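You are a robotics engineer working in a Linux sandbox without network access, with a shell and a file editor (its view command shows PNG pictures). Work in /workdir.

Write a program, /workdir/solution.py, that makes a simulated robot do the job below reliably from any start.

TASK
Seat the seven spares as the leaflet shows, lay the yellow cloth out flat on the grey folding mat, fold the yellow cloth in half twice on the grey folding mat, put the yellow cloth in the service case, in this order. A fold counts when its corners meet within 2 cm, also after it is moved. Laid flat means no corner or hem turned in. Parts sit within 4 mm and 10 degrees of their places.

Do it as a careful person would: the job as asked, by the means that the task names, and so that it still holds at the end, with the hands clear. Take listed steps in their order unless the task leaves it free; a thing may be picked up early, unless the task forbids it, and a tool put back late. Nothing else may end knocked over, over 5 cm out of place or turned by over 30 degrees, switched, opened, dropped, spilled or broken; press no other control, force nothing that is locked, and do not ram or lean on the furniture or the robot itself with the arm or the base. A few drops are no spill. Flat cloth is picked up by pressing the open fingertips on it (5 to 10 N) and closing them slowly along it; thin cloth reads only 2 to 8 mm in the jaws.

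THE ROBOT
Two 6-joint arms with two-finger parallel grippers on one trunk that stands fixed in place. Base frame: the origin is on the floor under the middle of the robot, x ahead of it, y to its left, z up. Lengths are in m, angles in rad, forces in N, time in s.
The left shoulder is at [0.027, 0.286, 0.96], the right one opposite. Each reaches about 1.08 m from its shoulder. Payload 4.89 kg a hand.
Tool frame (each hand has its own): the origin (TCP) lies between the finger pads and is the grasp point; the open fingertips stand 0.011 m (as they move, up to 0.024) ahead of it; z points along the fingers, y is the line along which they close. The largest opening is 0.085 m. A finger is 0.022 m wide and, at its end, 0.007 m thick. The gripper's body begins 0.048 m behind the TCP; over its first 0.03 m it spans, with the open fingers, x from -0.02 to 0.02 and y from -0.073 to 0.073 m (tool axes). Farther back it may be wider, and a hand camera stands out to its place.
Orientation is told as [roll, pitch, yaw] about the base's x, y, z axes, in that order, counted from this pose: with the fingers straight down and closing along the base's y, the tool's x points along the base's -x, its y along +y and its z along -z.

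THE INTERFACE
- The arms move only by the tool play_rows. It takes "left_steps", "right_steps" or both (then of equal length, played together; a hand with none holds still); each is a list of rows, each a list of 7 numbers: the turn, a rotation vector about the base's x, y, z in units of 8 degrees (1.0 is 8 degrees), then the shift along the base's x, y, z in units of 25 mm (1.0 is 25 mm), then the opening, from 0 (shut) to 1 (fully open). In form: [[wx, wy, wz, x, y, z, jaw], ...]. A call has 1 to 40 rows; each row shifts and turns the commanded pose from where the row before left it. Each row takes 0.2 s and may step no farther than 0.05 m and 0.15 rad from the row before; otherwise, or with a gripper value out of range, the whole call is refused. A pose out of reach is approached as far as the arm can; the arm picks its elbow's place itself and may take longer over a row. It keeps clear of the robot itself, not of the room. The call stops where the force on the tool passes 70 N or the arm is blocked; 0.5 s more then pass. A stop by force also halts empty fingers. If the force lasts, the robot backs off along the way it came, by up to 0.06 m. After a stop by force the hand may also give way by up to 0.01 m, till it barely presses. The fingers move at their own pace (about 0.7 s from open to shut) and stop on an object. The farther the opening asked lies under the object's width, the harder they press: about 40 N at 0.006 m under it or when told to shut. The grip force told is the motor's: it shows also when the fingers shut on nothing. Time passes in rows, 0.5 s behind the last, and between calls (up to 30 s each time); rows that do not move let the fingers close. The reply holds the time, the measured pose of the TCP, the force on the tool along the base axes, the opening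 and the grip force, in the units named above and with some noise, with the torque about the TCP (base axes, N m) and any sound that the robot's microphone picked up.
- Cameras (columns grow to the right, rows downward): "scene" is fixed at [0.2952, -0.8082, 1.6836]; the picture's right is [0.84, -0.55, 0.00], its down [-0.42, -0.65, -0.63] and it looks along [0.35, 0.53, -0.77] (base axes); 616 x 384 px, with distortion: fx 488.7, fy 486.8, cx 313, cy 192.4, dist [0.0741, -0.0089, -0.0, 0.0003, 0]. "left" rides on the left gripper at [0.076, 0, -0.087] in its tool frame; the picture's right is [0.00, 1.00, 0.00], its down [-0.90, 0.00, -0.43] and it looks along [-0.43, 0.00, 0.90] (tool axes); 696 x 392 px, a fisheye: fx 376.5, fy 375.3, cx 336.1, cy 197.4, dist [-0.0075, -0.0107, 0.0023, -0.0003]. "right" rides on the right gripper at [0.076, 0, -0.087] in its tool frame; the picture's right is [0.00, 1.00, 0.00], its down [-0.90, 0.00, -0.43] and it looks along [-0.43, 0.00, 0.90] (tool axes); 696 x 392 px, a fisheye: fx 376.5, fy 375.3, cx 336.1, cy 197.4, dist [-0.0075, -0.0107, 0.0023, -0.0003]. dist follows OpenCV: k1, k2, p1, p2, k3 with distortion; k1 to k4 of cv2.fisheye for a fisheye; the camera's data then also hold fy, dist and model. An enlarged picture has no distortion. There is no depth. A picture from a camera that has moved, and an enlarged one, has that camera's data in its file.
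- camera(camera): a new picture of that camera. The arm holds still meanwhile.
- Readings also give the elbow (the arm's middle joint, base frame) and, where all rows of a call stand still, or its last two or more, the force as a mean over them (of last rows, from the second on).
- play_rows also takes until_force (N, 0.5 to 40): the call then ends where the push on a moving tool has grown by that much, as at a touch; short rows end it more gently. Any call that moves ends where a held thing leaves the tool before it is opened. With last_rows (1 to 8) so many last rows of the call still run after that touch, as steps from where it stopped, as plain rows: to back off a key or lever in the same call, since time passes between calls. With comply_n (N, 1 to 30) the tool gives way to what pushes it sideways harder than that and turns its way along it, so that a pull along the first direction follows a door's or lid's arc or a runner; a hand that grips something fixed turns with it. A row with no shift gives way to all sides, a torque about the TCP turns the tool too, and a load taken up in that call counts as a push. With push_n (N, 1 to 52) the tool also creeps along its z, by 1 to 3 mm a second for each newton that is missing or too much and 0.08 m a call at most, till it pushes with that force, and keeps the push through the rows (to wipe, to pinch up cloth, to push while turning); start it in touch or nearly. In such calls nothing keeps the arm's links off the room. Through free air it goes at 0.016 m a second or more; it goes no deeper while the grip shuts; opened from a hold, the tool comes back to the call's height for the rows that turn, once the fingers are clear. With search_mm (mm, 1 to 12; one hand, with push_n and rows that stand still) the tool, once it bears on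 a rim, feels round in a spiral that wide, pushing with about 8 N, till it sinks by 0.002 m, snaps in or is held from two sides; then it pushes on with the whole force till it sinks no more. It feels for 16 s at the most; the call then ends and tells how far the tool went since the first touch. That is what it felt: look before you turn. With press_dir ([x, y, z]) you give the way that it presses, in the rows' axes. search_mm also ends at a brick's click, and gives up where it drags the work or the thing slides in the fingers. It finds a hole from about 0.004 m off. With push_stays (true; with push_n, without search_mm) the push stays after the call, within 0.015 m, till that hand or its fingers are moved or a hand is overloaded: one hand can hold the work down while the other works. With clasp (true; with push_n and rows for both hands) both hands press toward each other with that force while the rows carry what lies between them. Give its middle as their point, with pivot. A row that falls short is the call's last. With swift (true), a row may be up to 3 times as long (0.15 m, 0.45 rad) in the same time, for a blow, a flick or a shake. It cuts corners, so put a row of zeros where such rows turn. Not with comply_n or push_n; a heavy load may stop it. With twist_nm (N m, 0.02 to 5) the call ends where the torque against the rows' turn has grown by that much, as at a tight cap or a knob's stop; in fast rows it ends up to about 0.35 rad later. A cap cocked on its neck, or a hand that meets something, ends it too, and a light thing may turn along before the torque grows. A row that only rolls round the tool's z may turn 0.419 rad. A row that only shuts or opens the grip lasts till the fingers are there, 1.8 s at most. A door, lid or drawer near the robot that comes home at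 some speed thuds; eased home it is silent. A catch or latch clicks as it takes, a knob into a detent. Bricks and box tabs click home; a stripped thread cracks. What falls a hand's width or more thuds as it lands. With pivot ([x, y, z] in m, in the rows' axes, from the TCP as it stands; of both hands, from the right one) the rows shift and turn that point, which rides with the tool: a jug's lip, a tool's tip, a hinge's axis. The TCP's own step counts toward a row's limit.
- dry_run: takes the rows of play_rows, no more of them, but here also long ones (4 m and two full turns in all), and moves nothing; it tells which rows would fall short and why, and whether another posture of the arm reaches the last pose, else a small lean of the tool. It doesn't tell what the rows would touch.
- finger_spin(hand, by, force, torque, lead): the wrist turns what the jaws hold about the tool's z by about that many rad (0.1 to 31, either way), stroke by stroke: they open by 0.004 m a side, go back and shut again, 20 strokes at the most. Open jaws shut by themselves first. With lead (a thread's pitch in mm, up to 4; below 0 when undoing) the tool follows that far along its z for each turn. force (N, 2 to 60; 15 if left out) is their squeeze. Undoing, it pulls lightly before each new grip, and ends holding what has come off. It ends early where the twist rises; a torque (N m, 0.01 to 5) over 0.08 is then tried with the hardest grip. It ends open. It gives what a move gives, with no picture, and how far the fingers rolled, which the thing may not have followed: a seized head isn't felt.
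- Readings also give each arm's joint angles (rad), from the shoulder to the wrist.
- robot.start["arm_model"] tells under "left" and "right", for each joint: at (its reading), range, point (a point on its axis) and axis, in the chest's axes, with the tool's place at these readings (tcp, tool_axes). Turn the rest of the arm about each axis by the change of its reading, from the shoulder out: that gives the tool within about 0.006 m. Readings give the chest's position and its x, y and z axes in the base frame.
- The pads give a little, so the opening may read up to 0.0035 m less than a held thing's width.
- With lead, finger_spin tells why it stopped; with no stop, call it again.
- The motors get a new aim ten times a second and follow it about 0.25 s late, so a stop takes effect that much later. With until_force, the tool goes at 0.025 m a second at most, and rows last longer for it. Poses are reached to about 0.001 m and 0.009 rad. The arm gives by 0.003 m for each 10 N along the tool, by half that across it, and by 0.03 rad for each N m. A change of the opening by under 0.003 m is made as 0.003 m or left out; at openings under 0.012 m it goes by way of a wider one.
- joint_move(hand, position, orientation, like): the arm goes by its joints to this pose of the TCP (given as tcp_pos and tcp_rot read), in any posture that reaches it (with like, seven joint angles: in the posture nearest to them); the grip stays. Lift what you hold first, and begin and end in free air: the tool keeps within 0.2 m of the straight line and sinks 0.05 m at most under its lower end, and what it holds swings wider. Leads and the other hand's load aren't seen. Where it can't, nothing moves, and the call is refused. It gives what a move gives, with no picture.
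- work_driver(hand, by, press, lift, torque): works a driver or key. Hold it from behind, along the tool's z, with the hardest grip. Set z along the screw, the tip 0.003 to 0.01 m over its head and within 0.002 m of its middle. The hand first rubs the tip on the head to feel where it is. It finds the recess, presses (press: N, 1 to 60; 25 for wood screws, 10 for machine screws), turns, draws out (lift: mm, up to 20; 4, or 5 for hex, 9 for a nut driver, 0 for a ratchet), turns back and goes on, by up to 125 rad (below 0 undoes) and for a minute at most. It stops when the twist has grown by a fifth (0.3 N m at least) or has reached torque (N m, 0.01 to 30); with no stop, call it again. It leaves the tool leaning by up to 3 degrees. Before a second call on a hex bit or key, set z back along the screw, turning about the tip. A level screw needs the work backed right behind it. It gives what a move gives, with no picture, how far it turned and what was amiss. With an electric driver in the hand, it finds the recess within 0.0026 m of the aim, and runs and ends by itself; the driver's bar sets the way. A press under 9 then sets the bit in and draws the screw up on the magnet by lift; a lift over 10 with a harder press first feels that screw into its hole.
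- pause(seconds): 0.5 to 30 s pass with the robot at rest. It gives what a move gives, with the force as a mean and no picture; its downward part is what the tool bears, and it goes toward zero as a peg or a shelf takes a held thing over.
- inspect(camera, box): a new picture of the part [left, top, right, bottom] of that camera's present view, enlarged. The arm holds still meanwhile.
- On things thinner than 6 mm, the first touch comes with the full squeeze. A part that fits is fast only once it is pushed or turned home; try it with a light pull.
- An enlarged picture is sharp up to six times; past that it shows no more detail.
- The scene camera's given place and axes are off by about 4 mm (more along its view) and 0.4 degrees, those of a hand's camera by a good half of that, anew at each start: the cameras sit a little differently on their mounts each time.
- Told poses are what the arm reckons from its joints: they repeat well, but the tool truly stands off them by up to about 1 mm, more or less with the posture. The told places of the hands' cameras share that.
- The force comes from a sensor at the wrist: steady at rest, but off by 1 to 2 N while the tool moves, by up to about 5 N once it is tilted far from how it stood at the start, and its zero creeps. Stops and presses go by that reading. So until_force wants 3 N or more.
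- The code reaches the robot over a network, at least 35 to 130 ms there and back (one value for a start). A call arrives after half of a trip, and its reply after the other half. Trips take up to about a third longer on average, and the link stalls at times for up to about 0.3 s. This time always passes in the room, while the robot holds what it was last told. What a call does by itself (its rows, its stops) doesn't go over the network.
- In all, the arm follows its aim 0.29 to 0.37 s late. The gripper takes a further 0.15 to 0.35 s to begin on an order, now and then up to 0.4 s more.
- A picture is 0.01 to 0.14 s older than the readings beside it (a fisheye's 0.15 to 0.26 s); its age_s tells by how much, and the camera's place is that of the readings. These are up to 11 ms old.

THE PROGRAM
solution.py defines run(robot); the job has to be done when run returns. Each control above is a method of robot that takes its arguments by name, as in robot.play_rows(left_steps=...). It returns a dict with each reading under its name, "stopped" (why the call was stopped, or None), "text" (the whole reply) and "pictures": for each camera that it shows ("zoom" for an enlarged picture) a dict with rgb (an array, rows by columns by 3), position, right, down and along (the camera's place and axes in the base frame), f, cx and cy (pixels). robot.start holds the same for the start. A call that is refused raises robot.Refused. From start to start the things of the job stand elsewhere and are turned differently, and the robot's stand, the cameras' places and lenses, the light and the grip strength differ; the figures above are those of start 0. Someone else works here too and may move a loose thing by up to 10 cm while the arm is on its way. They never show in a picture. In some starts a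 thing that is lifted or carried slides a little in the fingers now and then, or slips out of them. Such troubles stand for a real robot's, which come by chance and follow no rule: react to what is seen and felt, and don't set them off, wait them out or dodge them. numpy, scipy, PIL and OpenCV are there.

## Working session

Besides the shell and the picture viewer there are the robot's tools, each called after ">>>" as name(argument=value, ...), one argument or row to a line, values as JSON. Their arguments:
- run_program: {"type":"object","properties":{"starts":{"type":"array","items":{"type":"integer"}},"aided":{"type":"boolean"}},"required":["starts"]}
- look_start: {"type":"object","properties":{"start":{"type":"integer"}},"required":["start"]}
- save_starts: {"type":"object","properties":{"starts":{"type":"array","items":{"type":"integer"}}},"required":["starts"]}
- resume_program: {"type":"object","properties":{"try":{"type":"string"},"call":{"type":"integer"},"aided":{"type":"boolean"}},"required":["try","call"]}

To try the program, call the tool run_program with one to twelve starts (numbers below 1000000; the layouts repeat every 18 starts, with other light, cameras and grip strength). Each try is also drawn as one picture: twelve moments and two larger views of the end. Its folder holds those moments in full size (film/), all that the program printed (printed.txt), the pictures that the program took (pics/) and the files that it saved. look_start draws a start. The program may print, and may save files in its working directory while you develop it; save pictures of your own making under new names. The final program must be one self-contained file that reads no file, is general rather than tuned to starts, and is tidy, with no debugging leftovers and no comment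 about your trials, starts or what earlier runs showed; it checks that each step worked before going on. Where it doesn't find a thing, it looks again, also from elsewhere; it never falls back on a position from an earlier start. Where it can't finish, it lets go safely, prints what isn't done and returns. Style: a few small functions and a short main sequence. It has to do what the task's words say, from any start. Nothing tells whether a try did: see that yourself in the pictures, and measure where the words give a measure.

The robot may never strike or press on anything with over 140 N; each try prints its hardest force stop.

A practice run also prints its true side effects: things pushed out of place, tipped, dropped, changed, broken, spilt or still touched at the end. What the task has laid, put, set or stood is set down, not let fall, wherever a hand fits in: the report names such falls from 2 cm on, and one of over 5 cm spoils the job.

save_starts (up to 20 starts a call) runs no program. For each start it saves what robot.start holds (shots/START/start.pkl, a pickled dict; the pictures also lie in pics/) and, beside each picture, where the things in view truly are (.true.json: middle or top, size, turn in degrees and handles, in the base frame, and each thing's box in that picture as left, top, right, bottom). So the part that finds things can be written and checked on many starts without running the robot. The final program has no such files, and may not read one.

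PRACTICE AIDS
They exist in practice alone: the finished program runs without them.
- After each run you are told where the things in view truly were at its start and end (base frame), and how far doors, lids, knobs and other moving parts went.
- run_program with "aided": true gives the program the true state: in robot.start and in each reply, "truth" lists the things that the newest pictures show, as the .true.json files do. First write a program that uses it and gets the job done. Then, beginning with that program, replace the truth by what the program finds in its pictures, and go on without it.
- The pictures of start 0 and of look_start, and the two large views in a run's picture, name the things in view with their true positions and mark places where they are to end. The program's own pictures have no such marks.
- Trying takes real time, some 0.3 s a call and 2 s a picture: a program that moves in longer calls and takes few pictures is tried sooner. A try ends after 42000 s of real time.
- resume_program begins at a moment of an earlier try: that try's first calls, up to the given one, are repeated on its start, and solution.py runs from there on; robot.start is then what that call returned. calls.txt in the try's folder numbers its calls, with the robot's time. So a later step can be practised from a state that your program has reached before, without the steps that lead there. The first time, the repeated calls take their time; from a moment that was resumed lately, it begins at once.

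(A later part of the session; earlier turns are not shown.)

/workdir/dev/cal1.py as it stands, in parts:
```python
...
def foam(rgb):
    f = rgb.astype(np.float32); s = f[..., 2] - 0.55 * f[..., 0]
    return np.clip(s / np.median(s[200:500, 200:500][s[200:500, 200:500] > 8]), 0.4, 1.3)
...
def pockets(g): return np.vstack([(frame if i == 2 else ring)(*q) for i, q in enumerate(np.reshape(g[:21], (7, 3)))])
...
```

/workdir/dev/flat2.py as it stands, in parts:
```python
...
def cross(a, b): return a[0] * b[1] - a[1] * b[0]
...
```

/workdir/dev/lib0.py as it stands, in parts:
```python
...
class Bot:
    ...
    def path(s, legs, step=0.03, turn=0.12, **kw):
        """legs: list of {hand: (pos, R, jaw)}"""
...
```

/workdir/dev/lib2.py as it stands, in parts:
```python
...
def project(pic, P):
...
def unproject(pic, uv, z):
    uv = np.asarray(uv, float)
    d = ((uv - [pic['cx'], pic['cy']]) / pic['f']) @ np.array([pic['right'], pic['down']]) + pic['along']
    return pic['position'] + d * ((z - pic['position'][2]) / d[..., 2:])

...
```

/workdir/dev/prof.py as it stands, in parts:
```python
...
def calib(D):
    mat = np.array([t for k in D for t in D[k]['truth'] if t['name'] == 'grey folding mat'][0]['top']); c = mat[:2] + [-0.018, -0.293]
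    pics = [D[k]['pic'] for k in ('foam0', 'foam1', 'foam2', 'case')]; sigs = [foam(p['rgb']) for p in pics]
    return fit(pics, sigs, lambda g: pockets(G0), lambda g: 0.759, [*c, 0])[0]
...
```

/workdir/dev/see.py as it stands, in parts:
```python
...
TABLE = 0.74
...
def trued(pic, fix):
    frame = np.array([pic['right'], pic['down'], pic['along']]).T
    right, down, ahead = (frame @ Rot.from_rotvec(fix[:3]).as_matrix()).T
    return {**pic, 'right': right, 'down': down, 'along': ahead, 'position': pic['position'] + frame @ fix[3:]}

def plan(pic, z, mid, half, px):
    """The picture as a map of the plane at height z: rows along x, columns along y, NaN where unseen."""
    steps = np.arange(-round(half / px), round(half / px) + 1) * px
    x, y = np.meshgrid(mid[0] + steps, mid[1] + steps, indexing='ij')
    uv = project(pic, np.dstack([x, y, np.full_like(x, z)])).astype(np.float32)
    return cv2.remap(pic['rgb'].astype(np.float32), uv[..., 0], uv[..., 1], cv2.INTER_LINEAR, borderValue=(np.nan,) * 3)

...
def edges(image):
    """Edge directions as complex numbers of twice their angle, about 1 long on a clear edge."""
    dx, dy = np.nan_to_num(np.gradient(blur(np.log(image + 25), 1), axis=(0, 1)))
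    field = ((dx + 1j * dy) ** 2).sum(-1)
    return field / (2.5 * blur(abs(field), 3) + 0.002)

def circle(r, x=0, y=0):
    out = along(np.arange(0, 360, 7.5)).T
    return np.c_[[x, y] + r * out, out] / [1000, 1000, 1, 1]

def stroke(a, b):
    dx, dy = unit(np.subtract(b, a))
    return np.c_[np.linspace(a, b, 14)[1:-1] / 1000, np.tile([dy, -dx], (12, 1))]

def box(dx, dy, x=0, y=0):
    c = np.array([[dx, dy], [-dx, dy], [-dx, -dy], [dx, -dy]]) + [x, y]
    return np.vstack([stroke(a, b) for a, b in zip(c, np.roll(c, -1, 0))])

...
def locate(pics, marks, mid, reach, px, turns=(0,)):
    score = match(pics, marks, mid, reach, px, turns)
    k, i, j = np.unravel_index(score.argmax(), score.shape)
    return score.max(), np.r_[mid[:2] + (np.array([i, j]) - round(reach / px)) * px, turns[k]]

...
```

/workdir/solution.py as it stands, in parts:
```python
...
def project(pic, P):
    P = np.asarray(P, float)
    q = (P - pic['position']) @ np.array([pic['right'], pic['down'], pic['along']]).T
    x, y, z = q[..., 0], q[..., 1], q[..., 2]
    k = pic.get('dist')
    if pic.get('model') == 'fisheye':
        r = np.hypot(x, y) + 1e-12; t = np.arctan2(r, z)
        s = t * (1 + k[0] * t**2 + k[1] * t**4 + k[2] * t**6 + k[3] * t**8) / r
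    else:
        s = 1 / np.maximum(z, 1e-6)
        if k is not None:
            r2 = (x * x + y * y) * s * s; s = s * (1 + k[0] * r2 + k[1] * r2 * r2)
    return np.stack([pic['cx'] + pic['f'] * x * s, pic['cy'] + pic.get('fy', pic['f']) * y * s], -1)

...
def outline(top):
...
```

```bash
cd /workdir; cat >> dev/see.py <<'E'

POCKETS = [('filter', 122.5, -62), ('grease', 119.5, 0), ('oil', 122.5, 62), ('shock', 64.5, -24), ('relay', 64.5, 23), ('cup', 66.5, -69), ('cup', 66.5, 69)]
RADIUS = {'filter': 12, 'grease': 20, 'oil': 15, 'shock': 8, 'relay': 14, 'cup': 15}
def pocket(name, x=0, y=0): return box(15.4, 15.4, x, y) if name == 'relay' else circle(RADIUS[name] + 1.4, x, y)
FOAM = [(19, pocket(*p), 'edge', 1) for p in POCKETS]
CASE = [(22, box(152, 96), 'edge', 2), (10, box(70, 70, -59), 'orange', 1), (19, stroke((94, -80), (94, 80)), 'dark', 1), (0, box(175, 119), 'orange', -1)]
MAT = [(2, box(178, 178), 'edge', 1), (2, box(165, 165), 'grey', 1), (2, box(165, 165), 'green', -0.5), (0, box(190, 190), 'green', 0.5)]

def calibrate(pics, landmarks):
    """How the camera truly sits on the hand, from landmarks (marks, offset from the thing's middle, place) seen in several poses."""
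    found = []
    for pic in pics:
        for k, (marks, place) in enumerate(landmarks):
            score, at = locate([pic], marks, place, 0.012, 0.0002 if marks[0][0] > 10 else 0.0004)
            z = TABLE + marks[0][0] / 1000
            if score > 0.3: found.append((pic, k, project(pic, [*at[:2], z]), z))
    def errors(x):
        places = x[6:].reshape(-1, 2)
        misses = [unproject(trued(pic, x[:6]), uv, z)[:2] - places[k] for pic, k, uv, z in found]
        return np.r_[np.ravel(misses) / 0.0003, x[:3] / 0.004, x[3:6] / 0.0025]
    r = least_squares(errors, np.r_[np.zeros(6), np.ravel([p for _, p in landmarks])], loss='soft_l1', x_scale=0.002)
    return r.x, len(found), np.median(abs(r.fun)) * 0.3
E
cat > dev/t2.py <<'E'
import sys, glob, time; sys.path.insert(0, 'dev')
import pickle
from prof import calib
from see import *
np.set_printoptions(precision=2, suppress=True, linewidth=200)
for f in sorted(glob.glob('runs/015_*/views.pkl')):
    D = pickle.load(open(f, 'rb')); x = calib(D); t0 = time.time()
    mat = np.array([t for k in D for t in D[k]['truth'] if t['name'] == 'grey folding mat'][0]['top'])[:2]; c = mat + [-0.018, -0.293]
    s, p = locate([D['over_right']['pic']], CASE, np.array([0.62, -0.2]), 0.36, 0.003, range(-30, 31, 5))
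    s2, m = locate([D['over_left']['pic']], MAT, np.array([0.65, 0.1]), 0.36, 0.003, range(-15, 16, 5))
    print(f[9:16], 'case %.2f' % s, (p[:2] - c) * 1000, p[2], 'mat %.2f' % s2, (m[:2] - mat) * 1000, m[2], '%.1f' % (time.time() - t0))
    pics = [D[k]['pic'] for k in ('foam0', 'foam1', 'foam2', 'case')]
    L = [([(19, pocket(n), 'edge', 1)], p[:2] + np.array([a, b]) / 1000) for n, a, b in POCKETS if n != 'shock']
    y, n, e = calibrate(pics, L)
    s, q = locate([trued(pics[0], y[:6])], FOAM, p, 0.008, 0.0004, np.arange(-3, 3.1, 0.5))
    print('   R', np.degrees(y[:3]), y[3:6] * 1000, n, '%.2f' % e, '| old', np.degrees(x[3:6]), x[6:9] * 1000, '| %.2f' % s, (q[:2] - c) * 1000, q[2], '%.1f' % (time.time() - t0))
    L = [([(2, np.vstack([stroke((-a * 15, 0), (-a * 70, 0)), stroke((0, -b * 15), (0, -b * 70))]), 'edge', 1)], m[:2] + np.array([a, b]) * 0.178) for a in (1, -1) for b in (1, -1)]
    y, n, e = calibrate([D['l%d' % i]['pic'] for i in range(4)], L)
    print('   L', np.degrees(y[:3]), y[3:6] * 1000, n, '%.2f' % e, (y[6:].reshape(4, 2) - mat).ravel() * 1000, '%.1f' % (time.time() - t0))
E
python3 dev/t2.py
```

```text
start1/ case 0.87 [ 0. -2.] 0.0 mat 0.76 [0. 2.] 0.0 0.2
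   R [-0.12 -0.31 -0.12] [ 2.32 -1.13 -0.15] 24 0.16 | old [-0.14 -0.46 -0.09] [ 2.95 -1.05 -0.36] | 0.70 [0.  0.8] 0.0 0.9
   L [ 0.07 -0.17  0.18] [-1.71  1.34 -0.2 ] 16 0.11 [ 177.6   175.35  176.59 -177.41 -175.09  176.19 -176.42 -176.43] 1.1
start11 case 0.80 [-2. -4.] 0.0 mat 0.77 [-2.  0.] 0.0 0.2
   R [ 0.12  0.1  -0.05] [2.17 2.68 1.39] 24 0.11 | old [0.13 0.03 0.  ] [2.53 2.59 2.64] | 0.83 [-1.2  0. ] 0.0 0.9
   L [-0.13  0.06  0.1 ] [0.63 0.1  3.43] 16 0.15 [ 177.6   177.05  178.04 -176.47 -175.52  176.31 -175.35 -176.56] 1.2
start14 case 0.81 [ 1. -4.] 0.0 mat 0.82 [1. 3.] 0.0 0.2
   R [0.17 0.05 0.03] [ 0.66 -0.1  -0.84] 24 0.07 | old [ 0.26 -0.04 -0.  ] [1.16 0.36 0.67] | 0.77 [-0.6 -0.4] 0.0 0.8
   L [ 0.17 -0.35 -0.04] [ 0.18 -1.37 -1.5 ] 16 0.09 [ 176.59  176.07  176.36 -176.59 -175.62  176.41 -176.37 -176.21] 1.1
start17 case 0.80 [-9. -5.] 0.0 mat 0.79 [ 3. -1.] 0.0 0.3
   R [-0.21  0.32  0.11] [ 0.11  1.48 -2.48] 24 0.21 | old [-0.23  0.2   0.07] [ 0.38  1.39 -1.8 ] | 0.36 [-1.  -1.8] 1.0 0.9
   L [-0.03  0.03  0.13] [ 0.62 -0.82  7.13] 16 0.14 [ 178.36  176.02  177.08 -177.7  -174.86  176.66 -176.26 -176.38] 1.2
start2/ case 0.82 [ 3. -2.] 0.0 mat 0.83 [-3.  2.] 0.0 0.2
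   R [ 0.34 -0.13 -0.07] [ 1.94  0.31 -3.54] 24 0.23 | old [ 0.31 -0.19  0.  ] [ 2.12  0.23 -3.14] | 0.83 [ 0.2 -0. ] 0.0 0.8
   L [ 0.09 -0.01  0.02] [ 1.57 -0.7  -1.21] 16 0.12 [ 175.71  178.1   176.41 -176.44 -178.75  177.61 -178.25 -177.02] 1.0
start4/ case 0.80 [-10.   4.] 0.0 mat 0.69 [-4.  8.] 0.0 0.2
   R [ 0.44 -0.24 -0.13] [-1.46  4.21 -2.37] 20 0.20 | old [ 0.3 -0.4 -0. ] [-0.99  3.57 -2.87] | 0.28 [-2.  -3.2] 2.0 0.9
   L [-0.16 -0.1  -0.29] [ 0.08 -0.53 -1.3 ] 16 0.07 [ 175.46  177.87  177.54 -175.54 -177.52  176.   -176.04 -177.2 ] 1.1
start6/ case 0.80 [-1. -2.] 0.0 mat 0.81 [-4.  2.] 0.0 0.2
   R [-0.01  0.01 -0.07] [-0.36 -1.56  1.44] 24 0.09 | old [-0.12 -0.08 -0.04] [ 0.07 -1.86 -0.5 ] | 0.64 [-1.  -0.8] 0.0 0.8
   L [-0.1  -0.19 -0.07] [0.   0.11 0.08] 16 0.18 [ 177.35  178.31  177.8  -177.99 -177.66  177.9  -178.02 -177.69] 1.0
```

```bash
mkdir -p /workdir/src; cd /workdir; cat > src/a_base.py <<'E'
"""Pack the service case: seat the seven spares, then flatten the cloth, fold it twice and stow it."""
import cv2
import numpy as np
from scipy.ndimage import gaussian_filter1d
from scipy.optimize import least_squares
from scipy.spatial.transform import Rotation
import pickle, time  #D
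T0 = time.time()  #D
np.set_printoptions(precision=4, suppress=True, linewidth=200)  #D
def log(*a):  #D
    with open('log.txt', 'a') as f: print(*a, file=f)  #D

HANDS = ('left', 'right')
ARM_ROOT = {'left': np.array([0.06, 0.42, 0.96]), 'right': np.array([0.06, -0.42, 0.96])}
OPEN = 0.085
TABLE = 0.74


class Unfinished(Exception):
    """A step of the job could not be done."""


# ---------------------------------------------------------------- geometry

def wrap(angle, period=360):
    return (angle + period / 2) % period - period / 2


def heading(v):
    return np.degrees(np.arctan2(v[1], v[0]))


def along(degrees):
    return np.array([np.cos(np.radians(degrees)), np.sin(np.radians(degrees))])


def norm(v):
    return np.linalg.norm(v, axis=-1)


def unit(v):
    return np.asarray(v, float) / (norm(v) + 1e-12)


def turned(points, degrees):
    c, s = along(degrees)
    return np.asarray(points, float) @ np.array([[c, s], [-s, c]])


def placed(points, pose):
    """Points given in the frame of a thing at pose (x, y, turn), in the base frame."""
    return pose[:2] + turned(points, pose[2])


def axes(yaw, pitch=0, roll=0):
    """Tool axes; pitch swings the fingers forward and roll to the left, as seen at that yaw."""
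    return Rotation.from_euler('xyz', [roll, -pitch, yaw], degrees=True).as_matrix() @ np.diag([-1, 1, -1])


def tip_ahead(opening):
    return np.interp(opening, [0, 0.02, 0.04, 0.06, OPEN], [0.0245, 0.024, 0.022, 0.0185, 0.011])


def reaches(hand, point, yaw, pitch=0, roll=0):
    """Whether the upper arm and forearm can span the way to the wrist in this pose."""
    fingers = axes(yaw, pitch, roll)[:, 2]
    wrist = point - 0.2421 * fingers - ARM_ROOT[hand]
    offset = np.degrees(np.arcsin(min(1, 0.134 / norm(wrist[:2]))))
    ahead = np.r_[along(heading(wrist) + (offset if hand == 'left' else -offset)), 0]
    link = unit(np.cross(fingers, [-ahead[1], ahead[0], 0]))
    span = wrist - 0.1 * link * np.sign(link @ ahead)
    return np.hypot(span @ ahead, span[2]) < 0.797


def lean(hand, point, yaw, level=False):
    """The least (pitch, roll) that brings a point within reach; level keeps both fingertips equally high."""
    way = along(heading(point - ARM_ROOT[hand]) - yaw)
    if level:
        way = np.array([np.sign(way[0]), 0])
    return way * next((tilt for tilt in range(50) if reaches(hand, point, yaw, *way * tilt)), 50)


# ---------------------------------------------------------------- the robot

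class Arms:
    """Moves and looks. A goal holds any of: p (place), by (shift), yaw, tilt (pitch, roll), w (opening)."""

    def __init__(self, robot):
        self.robot, self.reading = robot, robot.start
        if 'left_tcp_pos' not in self.reading: self.reading = robot.pause(seconds=0.5)  #D
        self.jaw = {hand: OPEN for hand in HANDS}
        self.jaw = {h: min(OPEN, self.width(h)) if self.width(h) > 0.012 else 0. for h in HANDS}  #D
        self.lens = {hand: robot.camera(camera=hand)['pictures'][hand] for hand in HANDS}
        self.mount = {hand: np.zeros(6) for hand in HANDS}
        self.n = 2; self.truth = None  #D

    def pos(self, hand):
        return np.array(self.reading[hand + '_tcp_pos'])

    def angles(self, hand):
        roll, pitch, yaw = np.degrees(self.reading[hand + '_tcp_rot'])
        middle = -35 if hand == 'left' else 35
        return np.array([middle + wrap(yaw - middle), -pitch, roll])

    def width(self, hand):
        return self.reading[hand + '_width']

    def say(s, tag, *hs):  #D
        for h in hs: log('%3d %4.0fs(%4.0f) %-8s %-5s p=%s a=%s w=%.4f F=%s g=%.0f' % (s.n, s.reading['clock'], time.time() - T0, tag, h, s.pos(h), s.angles(h).round(), s.width(h), np.array(s.reading[h + '_ft_force']), s.reading[h + '_finger_force']))  #D
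    def thing(s, name):  #D
        return [t for t in s.truth or [] if name in t['name']]  #D
    def rows(self, legs, step):
        """Rows for the legs, each a dict of goals by hand, and where they end."""
        now = {hand: np.r_[self.pos(hand), self.angles(hand), self.jaw[hand]]
               for hand in HANDS if any(hand in leg for leg in legs)}
        rows = {hand: [] for hand in now}
        for leg in legs:
            then = {}
            for hand, old in now.items():
                goal = leg.get(hand, {})
                point = goal.get('p', old[:3]) + np.array(goal.get('by', (0, 0, 0)))
                yaw = goal.get('yaw', old[3])
                tilt = goal.get('tilt', lean(hand, point, yaw) if 'p' in goal else old[4:6])
                then[hand] = np.r_[point, yaw, tilt, goal.get('w', old[6])]
            count = leg.get('n') or int(max(max(norm((then[h] - now[h])[:3]) / leg.get('step', step),
                                                norm((then[h] - now[h])[3:6]) / 7.5) for h in now)) + 1
            for hand in now:
                path = np.linspace(now[hand], then[hand], count + 1)
                for a, b in zip(path, path[1:]):
                    turn = Rotation.from_matrix(axes(*b[3:6]) @ axes(*a[3:6]).T).as_rotvec(degrees=True)
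                    opening = b[6] if 'n' in leg else then[hand][6]
                    rows[hand].append(np.r_[turn / 8, (b - a)[:3] / 0.025, np.clip(opening / OPEN, 0, 1)].tolist())
            now = then
        return rows, now

    def move(self, *legs, step=0.045, **options):
        """Play the legs; tells whether every hand got to its goal."""
        rows, end = self.rows(legs, step)
        for first in range(0, len(next(iter(rows.values()))), 40):
            steps = {hand + '_steps': rows[hand][first:first + 40] for hand in rows}
            self.reading = self.robot.play_rows(**steps, **options)
            self.n += 1  #D
            if self.reading['stopped']:
                if 'as much as was asked' not in self.reading['stopped']: log('  STOPPED', self.n, self.reading['stopped'])  #D
                break
        self.jaw.update({hand: end[hand][6] for hand in end})
        for h in end:  #D
            if norm(end[h][:3] - self.pos(h)) > 0.008 and not options: log('  SHORT', self.n, h, end[h], self.pos(h), self.angles(h), [l for l in self.reading['text'].split('\n') if not l.startswith(('left_', 'right_', 'chest', 'clock'))])  #D
        if 'sound' in self.reading['text'] or 'hear' in self.reading['text']: log('  SOUND', self.n, [l for l in self.reading['text'].split('\n') if 'sound' in l or 'hear' in l])  #D
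        return not self.reading['stopped'] and all(norm(end[hand][:3] - self.pos(hand)) < 0.006 for hand in end)

    def go(self, hand, *goals, **options):
        return self.move(*[{hand: goal} for goal in goals], **options)

    def look(self, hand, at=None, radius=None):
        """A still picture from a hand: its whole view, or enlarged round a point."""
        self.reading = self.robot.pause(seconds=0.5)
        if at is None:
            reply = self.robot.camera(camera=hand)
            self.n += 2; self.truth = reply.get('truth')  #D
            return trued(reply['pictures'][hand], self.mount[hand])
        frame = axes(*self.angles(hand))
        right, down, ahead = np.array([[0, 1, 0], [-0.9, 0, -0.43], [-0.43, 0, 0.9]]) @ frame.T
        view = dict(self.lens[hand], position=self.pos(hand) + frame @ [0.076, 0, -0.087],
                    right=right, down=down, along=ahead)
        rim = project(view, [np.add(at, [*radius * along(a), 0]) for a in range(0, 360, 30)])
        low = np.clip(rim.min(0), 0, [636, 332])
        high = np.clip(rim.max(0), low + 60, [696, 392])
        reply = self.robot.inspect(camera=hand, box=[int(v) for v in (*low, *high)])
        self.n += 2; self.truth = reply.get('truth')  #D
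        return trued(reply['pictures']['zoom'], self.mount[hand])

    def view(self, hand, at, radius, height, yaw=0, pitch=0, back=0.03):
        """Bring a hand as nearly over a point as it reaches, height above the table, and look at the point."""
        point = np.r_[at[:2] - along(yaw) * (back + height * np.tan(np.radians(pitch))), TABLE + height]
        while not reaches(hand, point, yaw, *lean(hand, point, yaw).clip(-10, 10) + [pitch, 0]):
            point[:2] -= 0.005 * unit(point[:2] - ARM_ROOT[hand][:2])
        tilt = (pitch, 0) if reaches(hand, point, yaw, pitch) else lean(hand, point, yaw).clip(-10, 10) + [pitch, 0]
        here = self.pos(hand)
        rise = [dict(p=[*here[:2], min(point[2], TABLE + 0.16)])] if here[2] < min(point[2], TABLE + 0.14) - 0.005 else []
        self.go(hand, *rise, dict(p=point, yaw=yaw, tilt=tilt))
        return self.look(hand, at, radius)
E
cat > src/b_see.py <<'E'


# ---------------------------------------------------------------- pictures

def trued(pic, mount):
    """The picture with its camera's place and axes corrected by mount (a turn and a shift)."""
    frame = np.array([pic['right'], pic['down'], pic['along']]).T
    right, down, ahead = (frame @ Rotation.from_rotvec(mount[:3]).as_matrix()).T
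    return dict(pic, right=right, down=down, along=ahead, position=pic['position'] + frame @ mount[3:])


def project(pic, points):
    frame = np.array([pic['right'], pic['down'], pic['along']]).T
    x, y, z = np.moveaxis((np.asarray(points, float) - pic['position']) @ frame, -1, 0)
    if pic.get('model') == 'fisheye':
        r = np.hypot(x, y) + 1e-12
        angle = np.arctan2(r, z)
        scale = angle * np.polyval([*pic['dist'][::-1], 1], angle ** 2) / r
    else:
        scale = 1 / np.maximum(z, 1e-6)
    return np.stack([pic['cx'] + pic['f'] * x * scale, pic['cy'] + pic.get('fy', pic['f']) * y * scale], -1)


def unproject(pic, pixel, z):
    """Where the ray through a pixel of an enlarged picture meets height z."""
    ray = (pixel - [pic['cx'], pic['cy']]) / pic['f'] @ np.array([pic['right'], pic['down']]) + pic['along']
    return pic['position'] + ray * (z - pic['position'][2]) / ray[2]


def plan(pic, z, mid, half, px):
    """The picture as a map of the plane at height z: rows along x, columns along y, NaN where unseen."""
    steps = np.arange(-round(half / px), round(half / px) + 1) * px
    x, y = np.meshgrid(mid[0] + steps, mid[1] + steps, indexing='ij')
    u, v = np.moveaxis(project(pic, np.dstack([x, y, np.full_like(x, z)])), -1, 0).astype(np.float32)
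    return cv2.remap(pic['rgb'].astype(np.float32), u, v, cv2.INTER_LINEAR, borderValue=(np.nan,) * 3)


def blur(image, sigma):
    return cv2.GaussianBlur(image, (0, 0), sigma)


def paint(image, colour):
    """How surely each pixel has a colour, from 0 to 1."""
    red, green, blue = np.moveaxis(np.log(image + 12), -1, 0)
    a, b = red - green, blue - green
    grey = (0.2 - abs(a), 0.2 - abs(b), (a + b) / 2 + 0.13)
    margins = {'green': (-0.05 - a, -0.04 - b, a + 0.7), 'red': (a - 1.1,), 'blue': (-0.5 - a, b - 0.05),
               'orange': (a - 0.08, 1 - a, -0.35 - b), 'brown': (a - 0.05, -0.25 - b),
               'pale': (0.18 - abs(a), b + 0.45, green - 5.1), 'grey': grey, 'dark': (*grey, 5.2 - green)}[colour]
    return np.nan_to_num(np.clip(0.5 + 12 * np.min(margins, 0), 0, 1))


def edges(image):
    """Edge directions as complex numbers of twice their angle, about 1 long on a clear edge."""
    dx, dy = np.nan_to_num(np.gradient(blur(np.log(image + 25), 1), axis=(0, 1)))
    field = ((dx + 1j * dy) ** 2).sum(-1)
    return field / (2.5 * blur(abs(field), 3) + 0.002)


def circle(radius, x=0, y=0):
    """Outlines are given in mm and kept as rows of (x, y, normal) in m."""
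    out = along(np.arange(0, 360, 7.5)).T
    return np.c_[([x, y] + radius * out) / 1000, out]


def stroke(a, b):
    dx, dy = unit(np.subtract(b, a))
    return np.c_[np.linspace(a, b, 14)[1:-1] / 1000, np.tile([dy, -dx], (12, 1))]


def box(dx, dy, x=0, y=0):
    corners = np.array([[dx, dy], [-dx, dy], [-dx, -dy], [dx, -dy]]) + [x, y]
    return np.vstack([stroke(a, b) for a, b in zip(corners, np.roll(corners, -1, 0))])


def match(pics, marks, mid, reach, px, turns=(0,), floor=TABLE):
    """Scores for every turn and place near mid. A mark is (mm above floor, outline, 'edge' or a colour, weight)."""
    pad = int(max(norm(shape[:, :2]).max() for _, shape, _, _ in marks) / px) + 2
    half = round(reach / px)
    size = 2 * half + 1
    score, seen = np.zeros((2, len(turns), size, size))
    for pic in pics:
        maps = {z: plan(pic, floor + z / 1000, mid, (half + pad) * px, px) for z in {mark[0] for mark in marks}}
        for z, shape, cue, weight in marks:
            field = edges(maps[z]) if cue == 'edge' else paint(maps[z], cue)
            for k, turn in enumerate(turns):
                cells = np.rint(turned(shape[:, :2], turn) / px).astype(int) + pad
                ways = (turned(shape[:, 2:], turn) @ [1, -1j]) ** 2 if cue == 'edge' else np.ones(len(shape))
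                for (i, j), way in zip(cells, ways):
                    score[k] += weight / len(shape) * (field[i:i + size, j:j + size] * way).real
        seen += ~np.isnan(maps[z][pad:-pad, pad:-pad, 0])
    return score / np.maximum(seen, 0.6 * len(pics)) / sum(max(mark[3], 0) for mark in marks)


def locate(pics, marks, mid, reach, px, turns=(0,), floor=TABLE):
    """The best score near mid and its pose (x, y, turn)."""
    score = match(pics, marks, mid, reach, px, turns, floor)
    k, i, j = np.unravel_index(score.argmax(), score.shape)
    return score.max(), np.r_[mid[:2] + (np.array([i, j]) - round(reach / px)) * px, turns[k]]


def calibrate(pics, landmarks, pose, px):
    """How a camera truly sits on its hand, from a thing's landmarks (mm high, outline, place on it) in several views."""
    sightings = []
    for pic in pics:
        for height, shape, spot in landmarks:
            score, at = locate([pic], [(height, shape, 'edge', 1)], placed(spot, pose), 50 * px, px, (pose[2],))
            z = TABLE + height / 1000
            if score > 0.3:
                sightings.append((pic, project(pic, [*at[:2], z]), z, spot))

    def misses(x):
        seen = [unproject(trued(pic, x[:6]), pixel, z)[:2] - placed(spot, x[6:]) for pic, pixel, z, spot in sightings]
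        return np.r_[np.ravel(seen) / 0.0003, x[:3] / 0.004, x[3:6] / 0.0025]

    fit = least_squares(misses, np.r_[np.zeros(6), pose], loss='soft_l1', x_scale='jac')
    log('   calib', len(sightings), np.degrees(fit.x[:3]), fit.x[3:6] * 1000, fit.x[6:], np.median(abs(fit.fun)) * 0.3)  #D
    return fit.x[:6], fit.x[6:]
E
cat > src/c_spares.py <<'E'


# ---------------------------------------------------------------- the case and the spares

# Per spare, in m: radius, height, width between the pads, height of the fingertips over its foot.
SPARES = {'filter': (0.012, 0.049, 0.024, 0.027), 'grease': (0.020, 0.045, 0.040, 0.024),
          'oil': (0.015, 0.085, 0.030, 0.030), 'shock': (0.010, 0.061, 0.016, 0.034),
          'relay': (0.019, 0.044, 0.027, 0.024), 'cup': (0.015, 0.043, 0.016, 0.026)}
LOOKS = {
    'filter': [(45, circle(12), 'edge', 2), (49, circle(7), 'dark', 1), (25, circle(9), 'green', -1),
               (49, circle(17), 'dark', -0.7), (49, circle(4), 'pale', -1)],
    'grease': [(40, circle(20), 'edge', 1.5), (45, circle(16), 'grey', 1), (45, circle(4), 'pale', 0.5),
               (20, circle(16), 'green', -1), (45, circle(16), 'pale', -0.7)],
    'oil': [(48, circle(15), 'edge', 1), (67, circle(8.4), 'edge', 1), (70, circle(6), 'red', 1),
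            (53, circle(12.5), 'pale', 0.6), (20, circle(11), 'green', -1)],
    'shock': [(58, circle(6), 'edge', 2), (61, circle(3.5), 'pale', 1), (61, circle(9), 'pale', -1),
              (20, circle(5), 'green', -1), (20, circle(6), 'brown', -1), (20, circle(6), 'blue', -1)],
    'relay': [(43, box(13.4, 13.4), 'edge', 2), (44, box(10, 10), 'orange', 1), (22, circle(10), 'green', -1),
              (30, circle(28), 'orange', -1)],
    'cup': [(19, circle(14), 'edge', 1), (43, circle(4.3), 'edge', 0.5), (19, circle(12), 'blue', 1.2),
            (37, circle(5), 'blue', -0.6), (37, circle(5), 'green', -1)]}
# The leaflet's order, with each pocket's place on the case (mm) and its outline.
POCKETS = [('filter', (122.5, -62), circle(13.4)), ('grease', (119.5, 0), circle(21.4)), ('oil', (122.5, 62), circle(16.4)),
           ('shock', (64.5, -24), circle(9.4)), ('relay', (64.5, 23), box(15.4, 15.4)),
           ('cup', (66.5, -69), circle(16.4)), ('cup', (66.5, 69), circle(16.4))]
FOAM = [(19, shape + np.r_[spot, 0, 0] / 1000, 'edge', 1) for _, spot, shape in POCKETS]
CASE = [(22, box(152, 96), 'edge', 2), (10, box(70, 70, -59), 'orange', 1),
        (19, stroke((94, -80), (94, 80)), 'dark', 1), (0, box(175, 119), 'orange', -1)]
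CASE_FLOOR, FOAM_TOP = TABLE + 0.004, TABLE + 0.019


def search(arms, hand, marks, name):
    """Find a large thing from high up, from elsewhere if the first view does not show it."""
    side = 1 if hand == 'left' else -1
    for x, y in (0.42, 0.25), (0.6, 0.2), (0.5, 0.45), (0.55, 0.02):
        arms.go(hand, dict(p=[x, side * y, TABLE + 0.46], yaw=0))
        pic = arms.look(hand)
        score, pose = locate([pic], marks, np.array([x + 0.2, side * y]), 0.45, 0.003, range(-30, 31, 5))
        log('   search', name, score, pose)  #D
        if score > 0.6:
            return pose
    raise Unfinished(f'the {name} was not found')


def foam_middle(case):
    return np.r_[placed([0.094, 0], case), FOAM_TOP]


def sight_case(pic, case, free=range(7)):
    """The case's pose from its empty pockets, or None if they are not about where they were."""
    marks = [FOAM[k] for k in free]
    _, rough = locate([pic], marks, case, 0.016, 0.0008, case[2] + np.arange(-4, 4.1, 1))
    score, pose = locate([pic], marks, rough, 0.003, 0.00025, rough[2] + np.arange(-1.2, 1.3, 0.2))
    log('   case', round(score, 2), pose)  #D
    return pose if score > 0.35 else None


def find_case(arms):
    """Find the case and calibrate the right camera on its pockets."""
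    for _ in range(3):
        case = search(arms, 'right', CASE, 'service case')
        pics = [arms.view('right', foam_middle(case), 0.12, *pose)
                for pose in ((0.3, 0, 20), (0.2, -90, 5), (0.19, 0, 0), (0.2, 90, 5))]
        case = sight_case(pics[2], case)
        if case is not None:
            landmarks = [(19, shape, np.divide(spot, 1000)) for _, spot, shape in POCKETS]
            arms.mount['right'], case = calibrate(pics, landmarks, case, 0.0002)
            return case
    raise Unfinished('the pockets of the case were not found')


def find_spares(arms, case, names, shift=0):
    """The loose spares as (name, pose), from three views of the table beside the case."""
    mid = placed([0.03, -0.23], case) + shift
    pics = [arms.view('right', np.r_[mid + [dx, dy], TABLE], 0.27, 0.38, yaw, 5)
            for dx, dy, yaw in ((0.04, 0.05, 55), (-0.04, 0, 0), (0.04, -0.02, -55))]
    pickle.dump((pics, mid, case, names, arms.truth), open('fs_%03d.pkl' % arms.n, 'wb'))  #D
    found, px, half = [], 0.0012, 300
    grid = mid + (np.dstack(np.mgrid[-half:half + 1, -half:half + 1])) * px
    taken = np.any([norm(grid - placed(np.divide(spot, 1000), case)) < 0.012 for _, spot, _ in POCKETS], 0)
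    scores = {name: match(pics, LOOKS[name], mid, half * px, px, range(0, 90, 15) if name == 'relay' else (0,))
              for name in set(names)}
    names = list(names)
    while names:
        name = max(names, key=lambda name: (scores[name] * ~taken).max())
        k, i, j = np.unravel_index((scores[name] * ~taken).argmax(), scores[name].shape)
        log('   spare', name, scores[name][k, i, j].round(2), grid[i, j])  #D
        if scores[name][k, i, j] > 0.4:
            found.append((name, np.r_[grid[i, j], 15 * k]))
            taken |= norm(grid - grid[i, j]) < 0.025
        names.remove(name)
    return found


def grip_height(name, floor):
    return floor + SPARES[name][3] + tip_ahead(SPARES[name][2])


def clearance(name, at, yaw, gap, others):
    """The least room between the hand, opened by gap round a spare, and the other spares."""
    _, _, width, tips = SPARES[name]
    room = 0.02
    for other, pose in others:
        radius, height = SPARES[other][:2]
        x, y = abs(turned(pose[:2] - at[:2], -yaw))
        for z in np.linspace(0, height, 18):
            if z > tips - 0.004:
                r = min(radius, 0.008) if z > 0.058 or (other == 'cup' and z > 0.024) else radius
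                out = min(0.073, (width + gap) / 2 + np.interp(z - tips, [0, 0.02, 0.04, 0.06], [0.008, 0.011, 0.026, 0.05]))
                thick = np.interp(z - tips, [0.025, 0.04], [0.012, 0.02])
                room = min(room, norm([max(x - thick, 0), max(y - out, 0)]) - r)
    return room


def best_yaw(name, pose, gap, others, case):
    """The hand's yaw with the most room; beyond the case the hand keeps its narrow side to the leaflet."""
    yaws = wrap(pose[2], 90) + np.array([-90, 0, 90]) if name == 'relay' else np.arange(-90, 91, 10)
    bias = 0.0002 if turned(pose[:2] - case[:2], -case[2])[0] > 0.17 else 0.00002
    return max((yaw for yaw in yaws if abs(yaw) < 105), key=lambda yaw: clearance(name, pose, yaw, gap, others) - bias * abs(yaw))


def sight_spare(arms, name, pose, yaw, floor=TABLE):
    """A spare's exact pose from close above, or None if it does not stand there."""
    pic = arms.view('right', np.r_[pose[:2], floor + 0.04], 0.04, 0.15, yaw, 0, -0.045)
    turns = np.arange(0, 90, 1.5) if name == 'relay' else (0,)
    score, pose = locate([pic], LOOKS[name], pose, 0.012, 0.00025, turns, floor)
    log('   sight', arms.n, name, round(score, 2), pose, [(t['centre'], t['tilt']) for t in arms.thing(name)])  #D
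    return pose if score > 0.42 else None


def holds(arms, name):
    return abs(arms.width('right') - SPARES[name][2]) < 0.0045


def pick(arms, name, pose, others, case):
    """Take a standing spare; tells whether it is in the hand."""
    _, height, width, _ = SPARES[name]
    pose = sight_spare(arms, name, pose, best_yaw(name, pose, 0.016, others, case))
    if pose is None:
        return False
    yaw, z = best_yaw(name, pose, 0.016, others, case), grip_height(name, TABLE)
    arms.go('right', dict(p=[*pose[:2], TABLE + 0.135], yaw=yaw, w=width + 0.016),
            dict(p=[*pose[:2], TABLE + min(height, 0.055) + 0.03]), step=0.03)
    if arms.go('right', dict(p=[*pose[:2], z]), step=0.005, until_force=5):
        arms.go('right', dict(w=width - 0.005))
        arms.say('grip', 'right')  #D
        if holds(arms, name):
            return True
    arms.go('right', dict(w=width + 0.016), dict(by=[0, 0, 0.09]), step=0.02)
    return False


def insert(arms, name, at, yaw):
    """Lower the held spare into its pocket, feeling for the hole if it lands on the foam."""
    z = grip_height(name, CASE_FLOOR)
    arms.go('right', dict(p=[*at, arms.pos('right')[2]], yaw=yaw), dict(p=[*at, z + 0.03]), step=0.03)
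    arms.go('right', dict(p=[*at, z - 0.004]), step=0.003, until_force=4)
    arms.say('down %.1f' % ((arms.pos('right')[2] - z) * 1000), 'right')  #D
    if arms.pos('right')[2] > z + 0.009 and holds(arms, name):
        arms.move({'right': {}, 'n': 3}, push_n=8, search_mm=8)
        arms.say('search %.1f' % ((arms.pos('right')[2] - z) * 1000), 'right'); log(arms.reading['text'][:400])  #D
    return arms.pos('right')[2] < z + 0.009 and holds(arms, name)


def seat(arms, k, pose, loose, case):
    """Bring a spare to pocket k; gives the case's latest pose and whether the spare sits."""
    name, spot = POCKETS[k][0], np.divide(POCKETS[k][1], 1000)
    if not pick(arms, name, pose, loose, case):
        return case, False
    carry = grip_height(name, TABLE) + 0.105
    arms.go('right', dict(p=[*arms.pos('right')[:2], carry]), step=0.03)
    arms.say('lifted', 'right')  #D
    cv2.imwrite('h_%03d.jpg' % arms.n, arms.look('right', arms.pos('right'), 0.04)['rgb'][..., ::-1]); log('     in hand', [(np.array(t['centre']) - arms.pos('right'), t['tilt']) for t in arms.thing(name)])  #D
    pic = arms.view('right', foam_middle(case), 0.12, carry - TABLE, 0, 0, -0.01)
    arms.say('carried', 'right')  #D
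    cv2.imwrite('h_%03d.jpg' % arms.n, arms.look('right', arms.pos('right'), 0.04)['rgb'][..., ::-1]); log('     in hand', [(np.array(t['centre']) - arms.pos('right'), t['tilt']) for t in arms.thing(name)], [t['centre'] for t in arms.thing('service')])  #D
    if not holds(arms, name):
        return case, False
    seen = sight_case(pic, case, range(k, 7))
    case = case if seen is None else seen
    seated = [(other, placed(np.divide(place, 1000), case)) for other, place, _ in POCKETS[:k]]
    target = np.r_[placed(spot, case), case[2]]
    yaw = best_yaw(name, target, 0.008, seated, case)
    insert(arms, name, target[:2], yaw)
    arms.go('right', dict(w=SPARES[name][2] + 0.008), dict(by=[0, 0, 0.09]), step=0.02)
    pose = sight_spare(arms, name, target, 0, CASE_FLOOR)
    return case, pose is not None and norm(pose[:2] - target[:2]) < 0.004


def seat_spares(arms, case):
    loose = []
    for k, (name, _, _) in enumerate(POCKETS):
        for attempt in range(5):
            if attempt or name not in dict(loose):
                loose = find_spares(arms, case, [pocket[0] for pocket in POCKETS[k:]], 0.08 * (attempt > 1) * along(120 * attempt))
            mine = [i for i, (other, _) in enumerate(loose) if other == name]
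            if mine:
                case, sits = seat(arms, k, loose.pop(mine[0])[1], loose, case)
                log('SEAT', k, name, attempt, sits)  #D
                if sits:
                    break
        else:
            raise Unfinished(f'the {name} could not be seated')
    return case
E
cat > src/m_spares.py <<'E'


def run(robot):
    arms = Arms(robot)
    arms.move({hand: dict(by=[0, 0, TABLE + 0.46 - arms.pos(hand)[2]]) for hand in HANDS})
    arms.go('left', dict(p=[0.42, 0.4, TABLE + 0.46], yaw=0))
    try:
        case = find_case(arms)
        seat_spares(arms, case)
    except Unfinished as e:
        print('not done:', e)
    arms.say('end', 'right')
E
cat > build.sh <<'E'
#!/bin/bash
# usage: build.sh files...   (dev build);  FINAL=1 build.sh files...
cd /workdir/src
if [ -n "$FINAL" ]; then cat "$@" | grep -v '#D$' > ../solution.py; else cat "$@" > ../solution.py; fi
cd ..; python3 -c "import ast;ast.parse(open('solution.py').read())" && wc -l solution.py
E
chmod +x build.sh; ./build.sh a_base.py b_see.py c_spares.py m_spares.py; python3 -c "import solution"
```

```text
516 solution.py
```

>>> run_program(
  starts=[1,17,13,4],
  aided=true,
)

```text
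start 1: the program ran to its end; ended at 313 s after 189 calls; force stops 0; side effects: none; picture: runs/016_start1/film.png
truly, at the start (base frame, m): oil bottle middle [0.94, -0.318, 0.782], turned -106.0 degrees; grease pot middle [0.653, -0.298, 0.762], turned 153.0 degrees; filter cartridge middle [0.619, -0.382, 0.764], turned -80.0 degrees; spare relay middle [0.674, -0.489, 0.762], turned -115.0 degrees; shock absorber middle [0.721, -0.434, 0.77], turned 25.0 degrees; suction cup middle [0.855, -0.425, 0.761], turned -136.0 degrees; suction cup middle [0.769, -0.311, 0.761], turned -42.0 degrees; yellow cloth middle [0.759, 0.424, 0.756], its own corners [[0.757, 0.506, 0.741], [0.727, 0.438, 0.742], [0.779, 0.29, 0.743], [0.815, 0.422, 0.741]], 22% lying open; grey folding mat top [0.788, 0.143, 0.742], turned -90.0 degrees; case top [0.711, -0.15, 0.744], turned -90.0 degrees; service case middle [0.77, -0.15, 0.752], turned -90.0 degrees
truly, at the end (base frame, m): oil bottle middle [0.894, -0.086, 0.786], turned -166.0 degrees; grease pot middle [0.89, -0.148, 0.766], turned 102.0 degrees; filter cartridge middle [0.893, -0.211, 0.769], turned -80.0 degrees; spare relay middle [0.835, -0.125, 0.766], turned -180.0 degrees; shock absorber middle [0.834, -0.172, 0.774], turned 26.0 degrees; suction cup middle [0.837, -0.081, 0.765], turned 176.0 degrees; suction cup middle [0.838, -0.217, 0.765], turned -119.0 degrees; yellow cloth middle [0.759, 0.424, 0.756], its own corners [[0.757, 0.506, 0.741], [0.727, 0.438, 0.742], [0.779, 0.29, 0.743], [0.815, 0.422, 0.741]], 22% lying open; grey folding mat top [0.788, 0.143, 0.742], turned -90.0 degrees; case top [0.712, -0.149, 0.744], turned -90.0 degrees; service case middle [0.771,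 -0.149, 0.752], turned -90.0 degrees; leaflet middle [1.109, -0.19, 0.873], turned -98.0 degrees

start 17: the program ran to its end; ended at 326 s after 180 calls; force stops 1, the hardest at 98 N; side effects: none; picture: runs/016_start17/film.png
truly, at the start (base frame, m): oil bottle middle [0.477, -0.294, 0.782], turned -4.0 degrees; grease pot middle [0.381, -0.353, 0.762], turned -58.0 degrees; filter cartridge middle [0.485, -0.496, 0.764], turned 82.0 degrees; spare relay middle [0.562, -0.474, 0.762], turned 3.0 degrees; shock absorber middle [0.65, -0.379, 0.77], turned -166.0 degrees; suction cup middle [0.568, -0.39, 0.761], turned 111.0 degrees; suction cup middle [0.623, -0.282, 0.761], turned -71.0 degrees; yellow cloth middle [0.442, 0.478, 0.756], its own corners [[0.406, 0.552, 0.741], [0.406, 0.464, 0.743], [0.455, 0.348, 0.741], [0.505, 0.466, 0.747]], 23% lying open; grey folding mat top [0.488, 0.143, 0.742], turned -90.0 degrees; case top [0.411, -0.15, 0.744], turned -90.0 degrees; service case middle [0.47, -0.15, 0.752], turned -90.0 degrees; leaflet middle [0.81, -0.159, 0.873], turned -91.0 degrees
truly, at the end (base frame, m): oil bottle middle [0.477, -0.294, 0.782], turned -4.0 degrees; grease pot middle [0.585, -0.158, 0.766], turned -158.0 degrees; filter cartridge middle [0.586, -0.219, 0.778], turned 82.0 degrees; spare relay middle [0.562, -0.474, 0.762], turned 3.0 degrees; shock absorber middle [0.65, -0.379, 0.77], turned -166.0 degrees; suction cup middle [0.568, -0.39, 0.761], turned 111.0 degrees; suction cup middle [0.623, -0.282, 0.761], turned -71.0 degrees; yellow cloth middle [0.442, 0.478, 0.756], its own corners [[0.406, 0.552, 0.741], [0.406, 0.464, 0.743], [0.455, 0.348, 0.741], [0.505, 0.466, 0.747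]], 23% lying open; grey folding mat top [0.488, 0.143, 0.742], turned -90.0 degrees; case top [0.408, -0.147, 0.744], turned -93.0 degrees; leaflet middle [0.866, -0.155, 0.873], turned -83.0 degrees; service case middle [0.467, -0.15, 0.752], turned -93.0 degrees; counting scale platter middle [1.24, -0.4, 0.938], slid to -0.0 (shut -0.002, open 0.008)
truly, parts that move: counting scale platter slides from -2 (shut) to 8 (open) mm: -0 at the start, -0 to -0 on the way, -0 at the end
not done: the grease could not be seated

start 13: the program ran to its end; ended at 71 s after 49 calls; force stops 0; side effects: none; picture: runs/016_start13/film.png
truly, at the start (base frame, m): oil bottle middle [0.629, -0.302, 0.782], turned 110.0 degrees; grease pot middle [0.757, -0.445, 0.762], turned -88.0 degrees; filter cartridge middle [0.938, -0.156, 0.764], turned -130.0 degrees; spare relay middle [0.847, -0.306, 0.762], turned -53.0 degrees; shock absorber middle [0.693, -0.402, 0.77], turned -120.0 degrees; suction cup middle [0.921, -0.241, 0.761], turned -131.0 degrees; suction cup middle [0.77, -0.298, 0.761], turned 11.0 degrees; yellow cloth middle [0.667, 0.476, 0.757], its own corners [[0.698, 0.539, 0.741], [0.663, 0.471, 0.741], [0.618, 0.352, 0.748], [0.591, 0.523, 0.741]], 27% lying open; grey folding mat top [0.738, 0.193, 0.742], turned -90.0 degrees; case top [0.661, -0.1, 0.744], turned -90.0 degrees; service case middle [0.72, -0.1, 0.752], turned -90.0 degrees
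truly, at the end (base frame, m): oil bottle middle [0.629, -0.302, 0.782], turned 110.0 degrees; grease pot middle [0.757, -0.445, 0.762], turned -88.0 degrees; filter cartridge middle [0.938, -0.156, 0.764], turned -130.0 degrees; spare relay middle [0.847, -0.306, 0.762], turned -53.0 degrees; shock absorber middle [0.693, -0.402, 0.77], turned -120.0 degrees; suction cup middle [0.921, -0.241, 0.761], turned -131.0 degrees; suction cup middle [0.77, -0.298, 0.761], turned 11.0 degrees; yellow cloth middle [0.667, 0.476, 0.757], its own corners [[0.698, 0.539, 0.741], [0.663, 0.471, 0.741], [0.618, 0.352, 0.748], [0.591, 0.523, 0.741]], 27% lying open; grey folding mat top [0.738, 0.193, 0.742], turned -90.0 degrees; case top [0.661, -0.1, 0.744], turned -90.0 degrees; service case middle [0.72, -0.1, 0.752], turned -90.0 degrees; leaflet middle [1.079, -0.041, 0.873], turned -88.0 degrees
not done: the pockets of the case were not found

start 4: the program ran to its end; ended at 245 s after 169 calls; force stops 0; side effects: none; picture: runs/016_start4/film.png
truly, at the start (base frame, m): oil bottle middle [0.587, -0.482, 0.782], turned -54.0 degrees; grease pot middle [0.892, -0.469, 0.762], turned 78.0 degrees; filter cartridge middle [0.785, -0.481, 0.764], turned -173.0 degrees; spare relay middle [0.793, -0.647, 0.762], turned -53.0 degrees; shock absorber middle [0.735, -0.557, 0.77], turned -1.0 degrees; suction cup middle [0.668, -0.472, 0.761], turned 156.0 degrees; suction cup middle [0.657, -0.666, 0.761], turned 96.0 degrees; yellow cloth middle [0.782, 0.294, 0.756], its own corners [[0.777, 0.376, 0.741], [0.751, 0.291, 0.742], [0.762, 0.162, 0.743], [0.717, 0.314, 0.746]], 24% lying open; grey folding mat top [0.738, -0.007, 0.742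], turned -90.0 degrees; case top [0.661, -0.3, 0.744], turned -90.0 degrees; service case middle [0.72, -0.3, 0.752], turned -90.0 degrees
truly, at the end (base frame, m): oil bottle middle [0.842, -0.237, 0.786], turned -113.0 degrees; grease pot middle [0.839, -0.299, 0.766], turned 28.0 degrees; filter cartridge middle [0.841, -0.362, 0.772], turned -173.0 degrees; spare relay middle [0.784, -0.278, 0.766], turned -180.0 degrees; shock absorber middle [0.785, -0.325, 0.774], turned -1.0 degrees; suction cup middle [0.785, -0.231, 0.765], turned 154.0 degrees; suction cup middle [0.785, -0.369, 0.765], turned 15.0 degrees; yellow cloth middle [0.782, 0.294, 0.756], its own corners [[0.777, 0.376, 0.741], [0.751, 0.291, 0.742], [0.762, 0.162, 0.743], [0.717, 0.314, 0.746]], 24% lying open; grey folding mat top [0.738, -0.007, 0.742], turned -90.0 degrees; case top [0.661, -0.3, 0.744], turned -90.0 degrees; service case middle [0.72, -0.3, 0.752], turned -90.0 degrees; leaflet middle [1.071, -0.297, 0.873], turned -80.0 degrees
```

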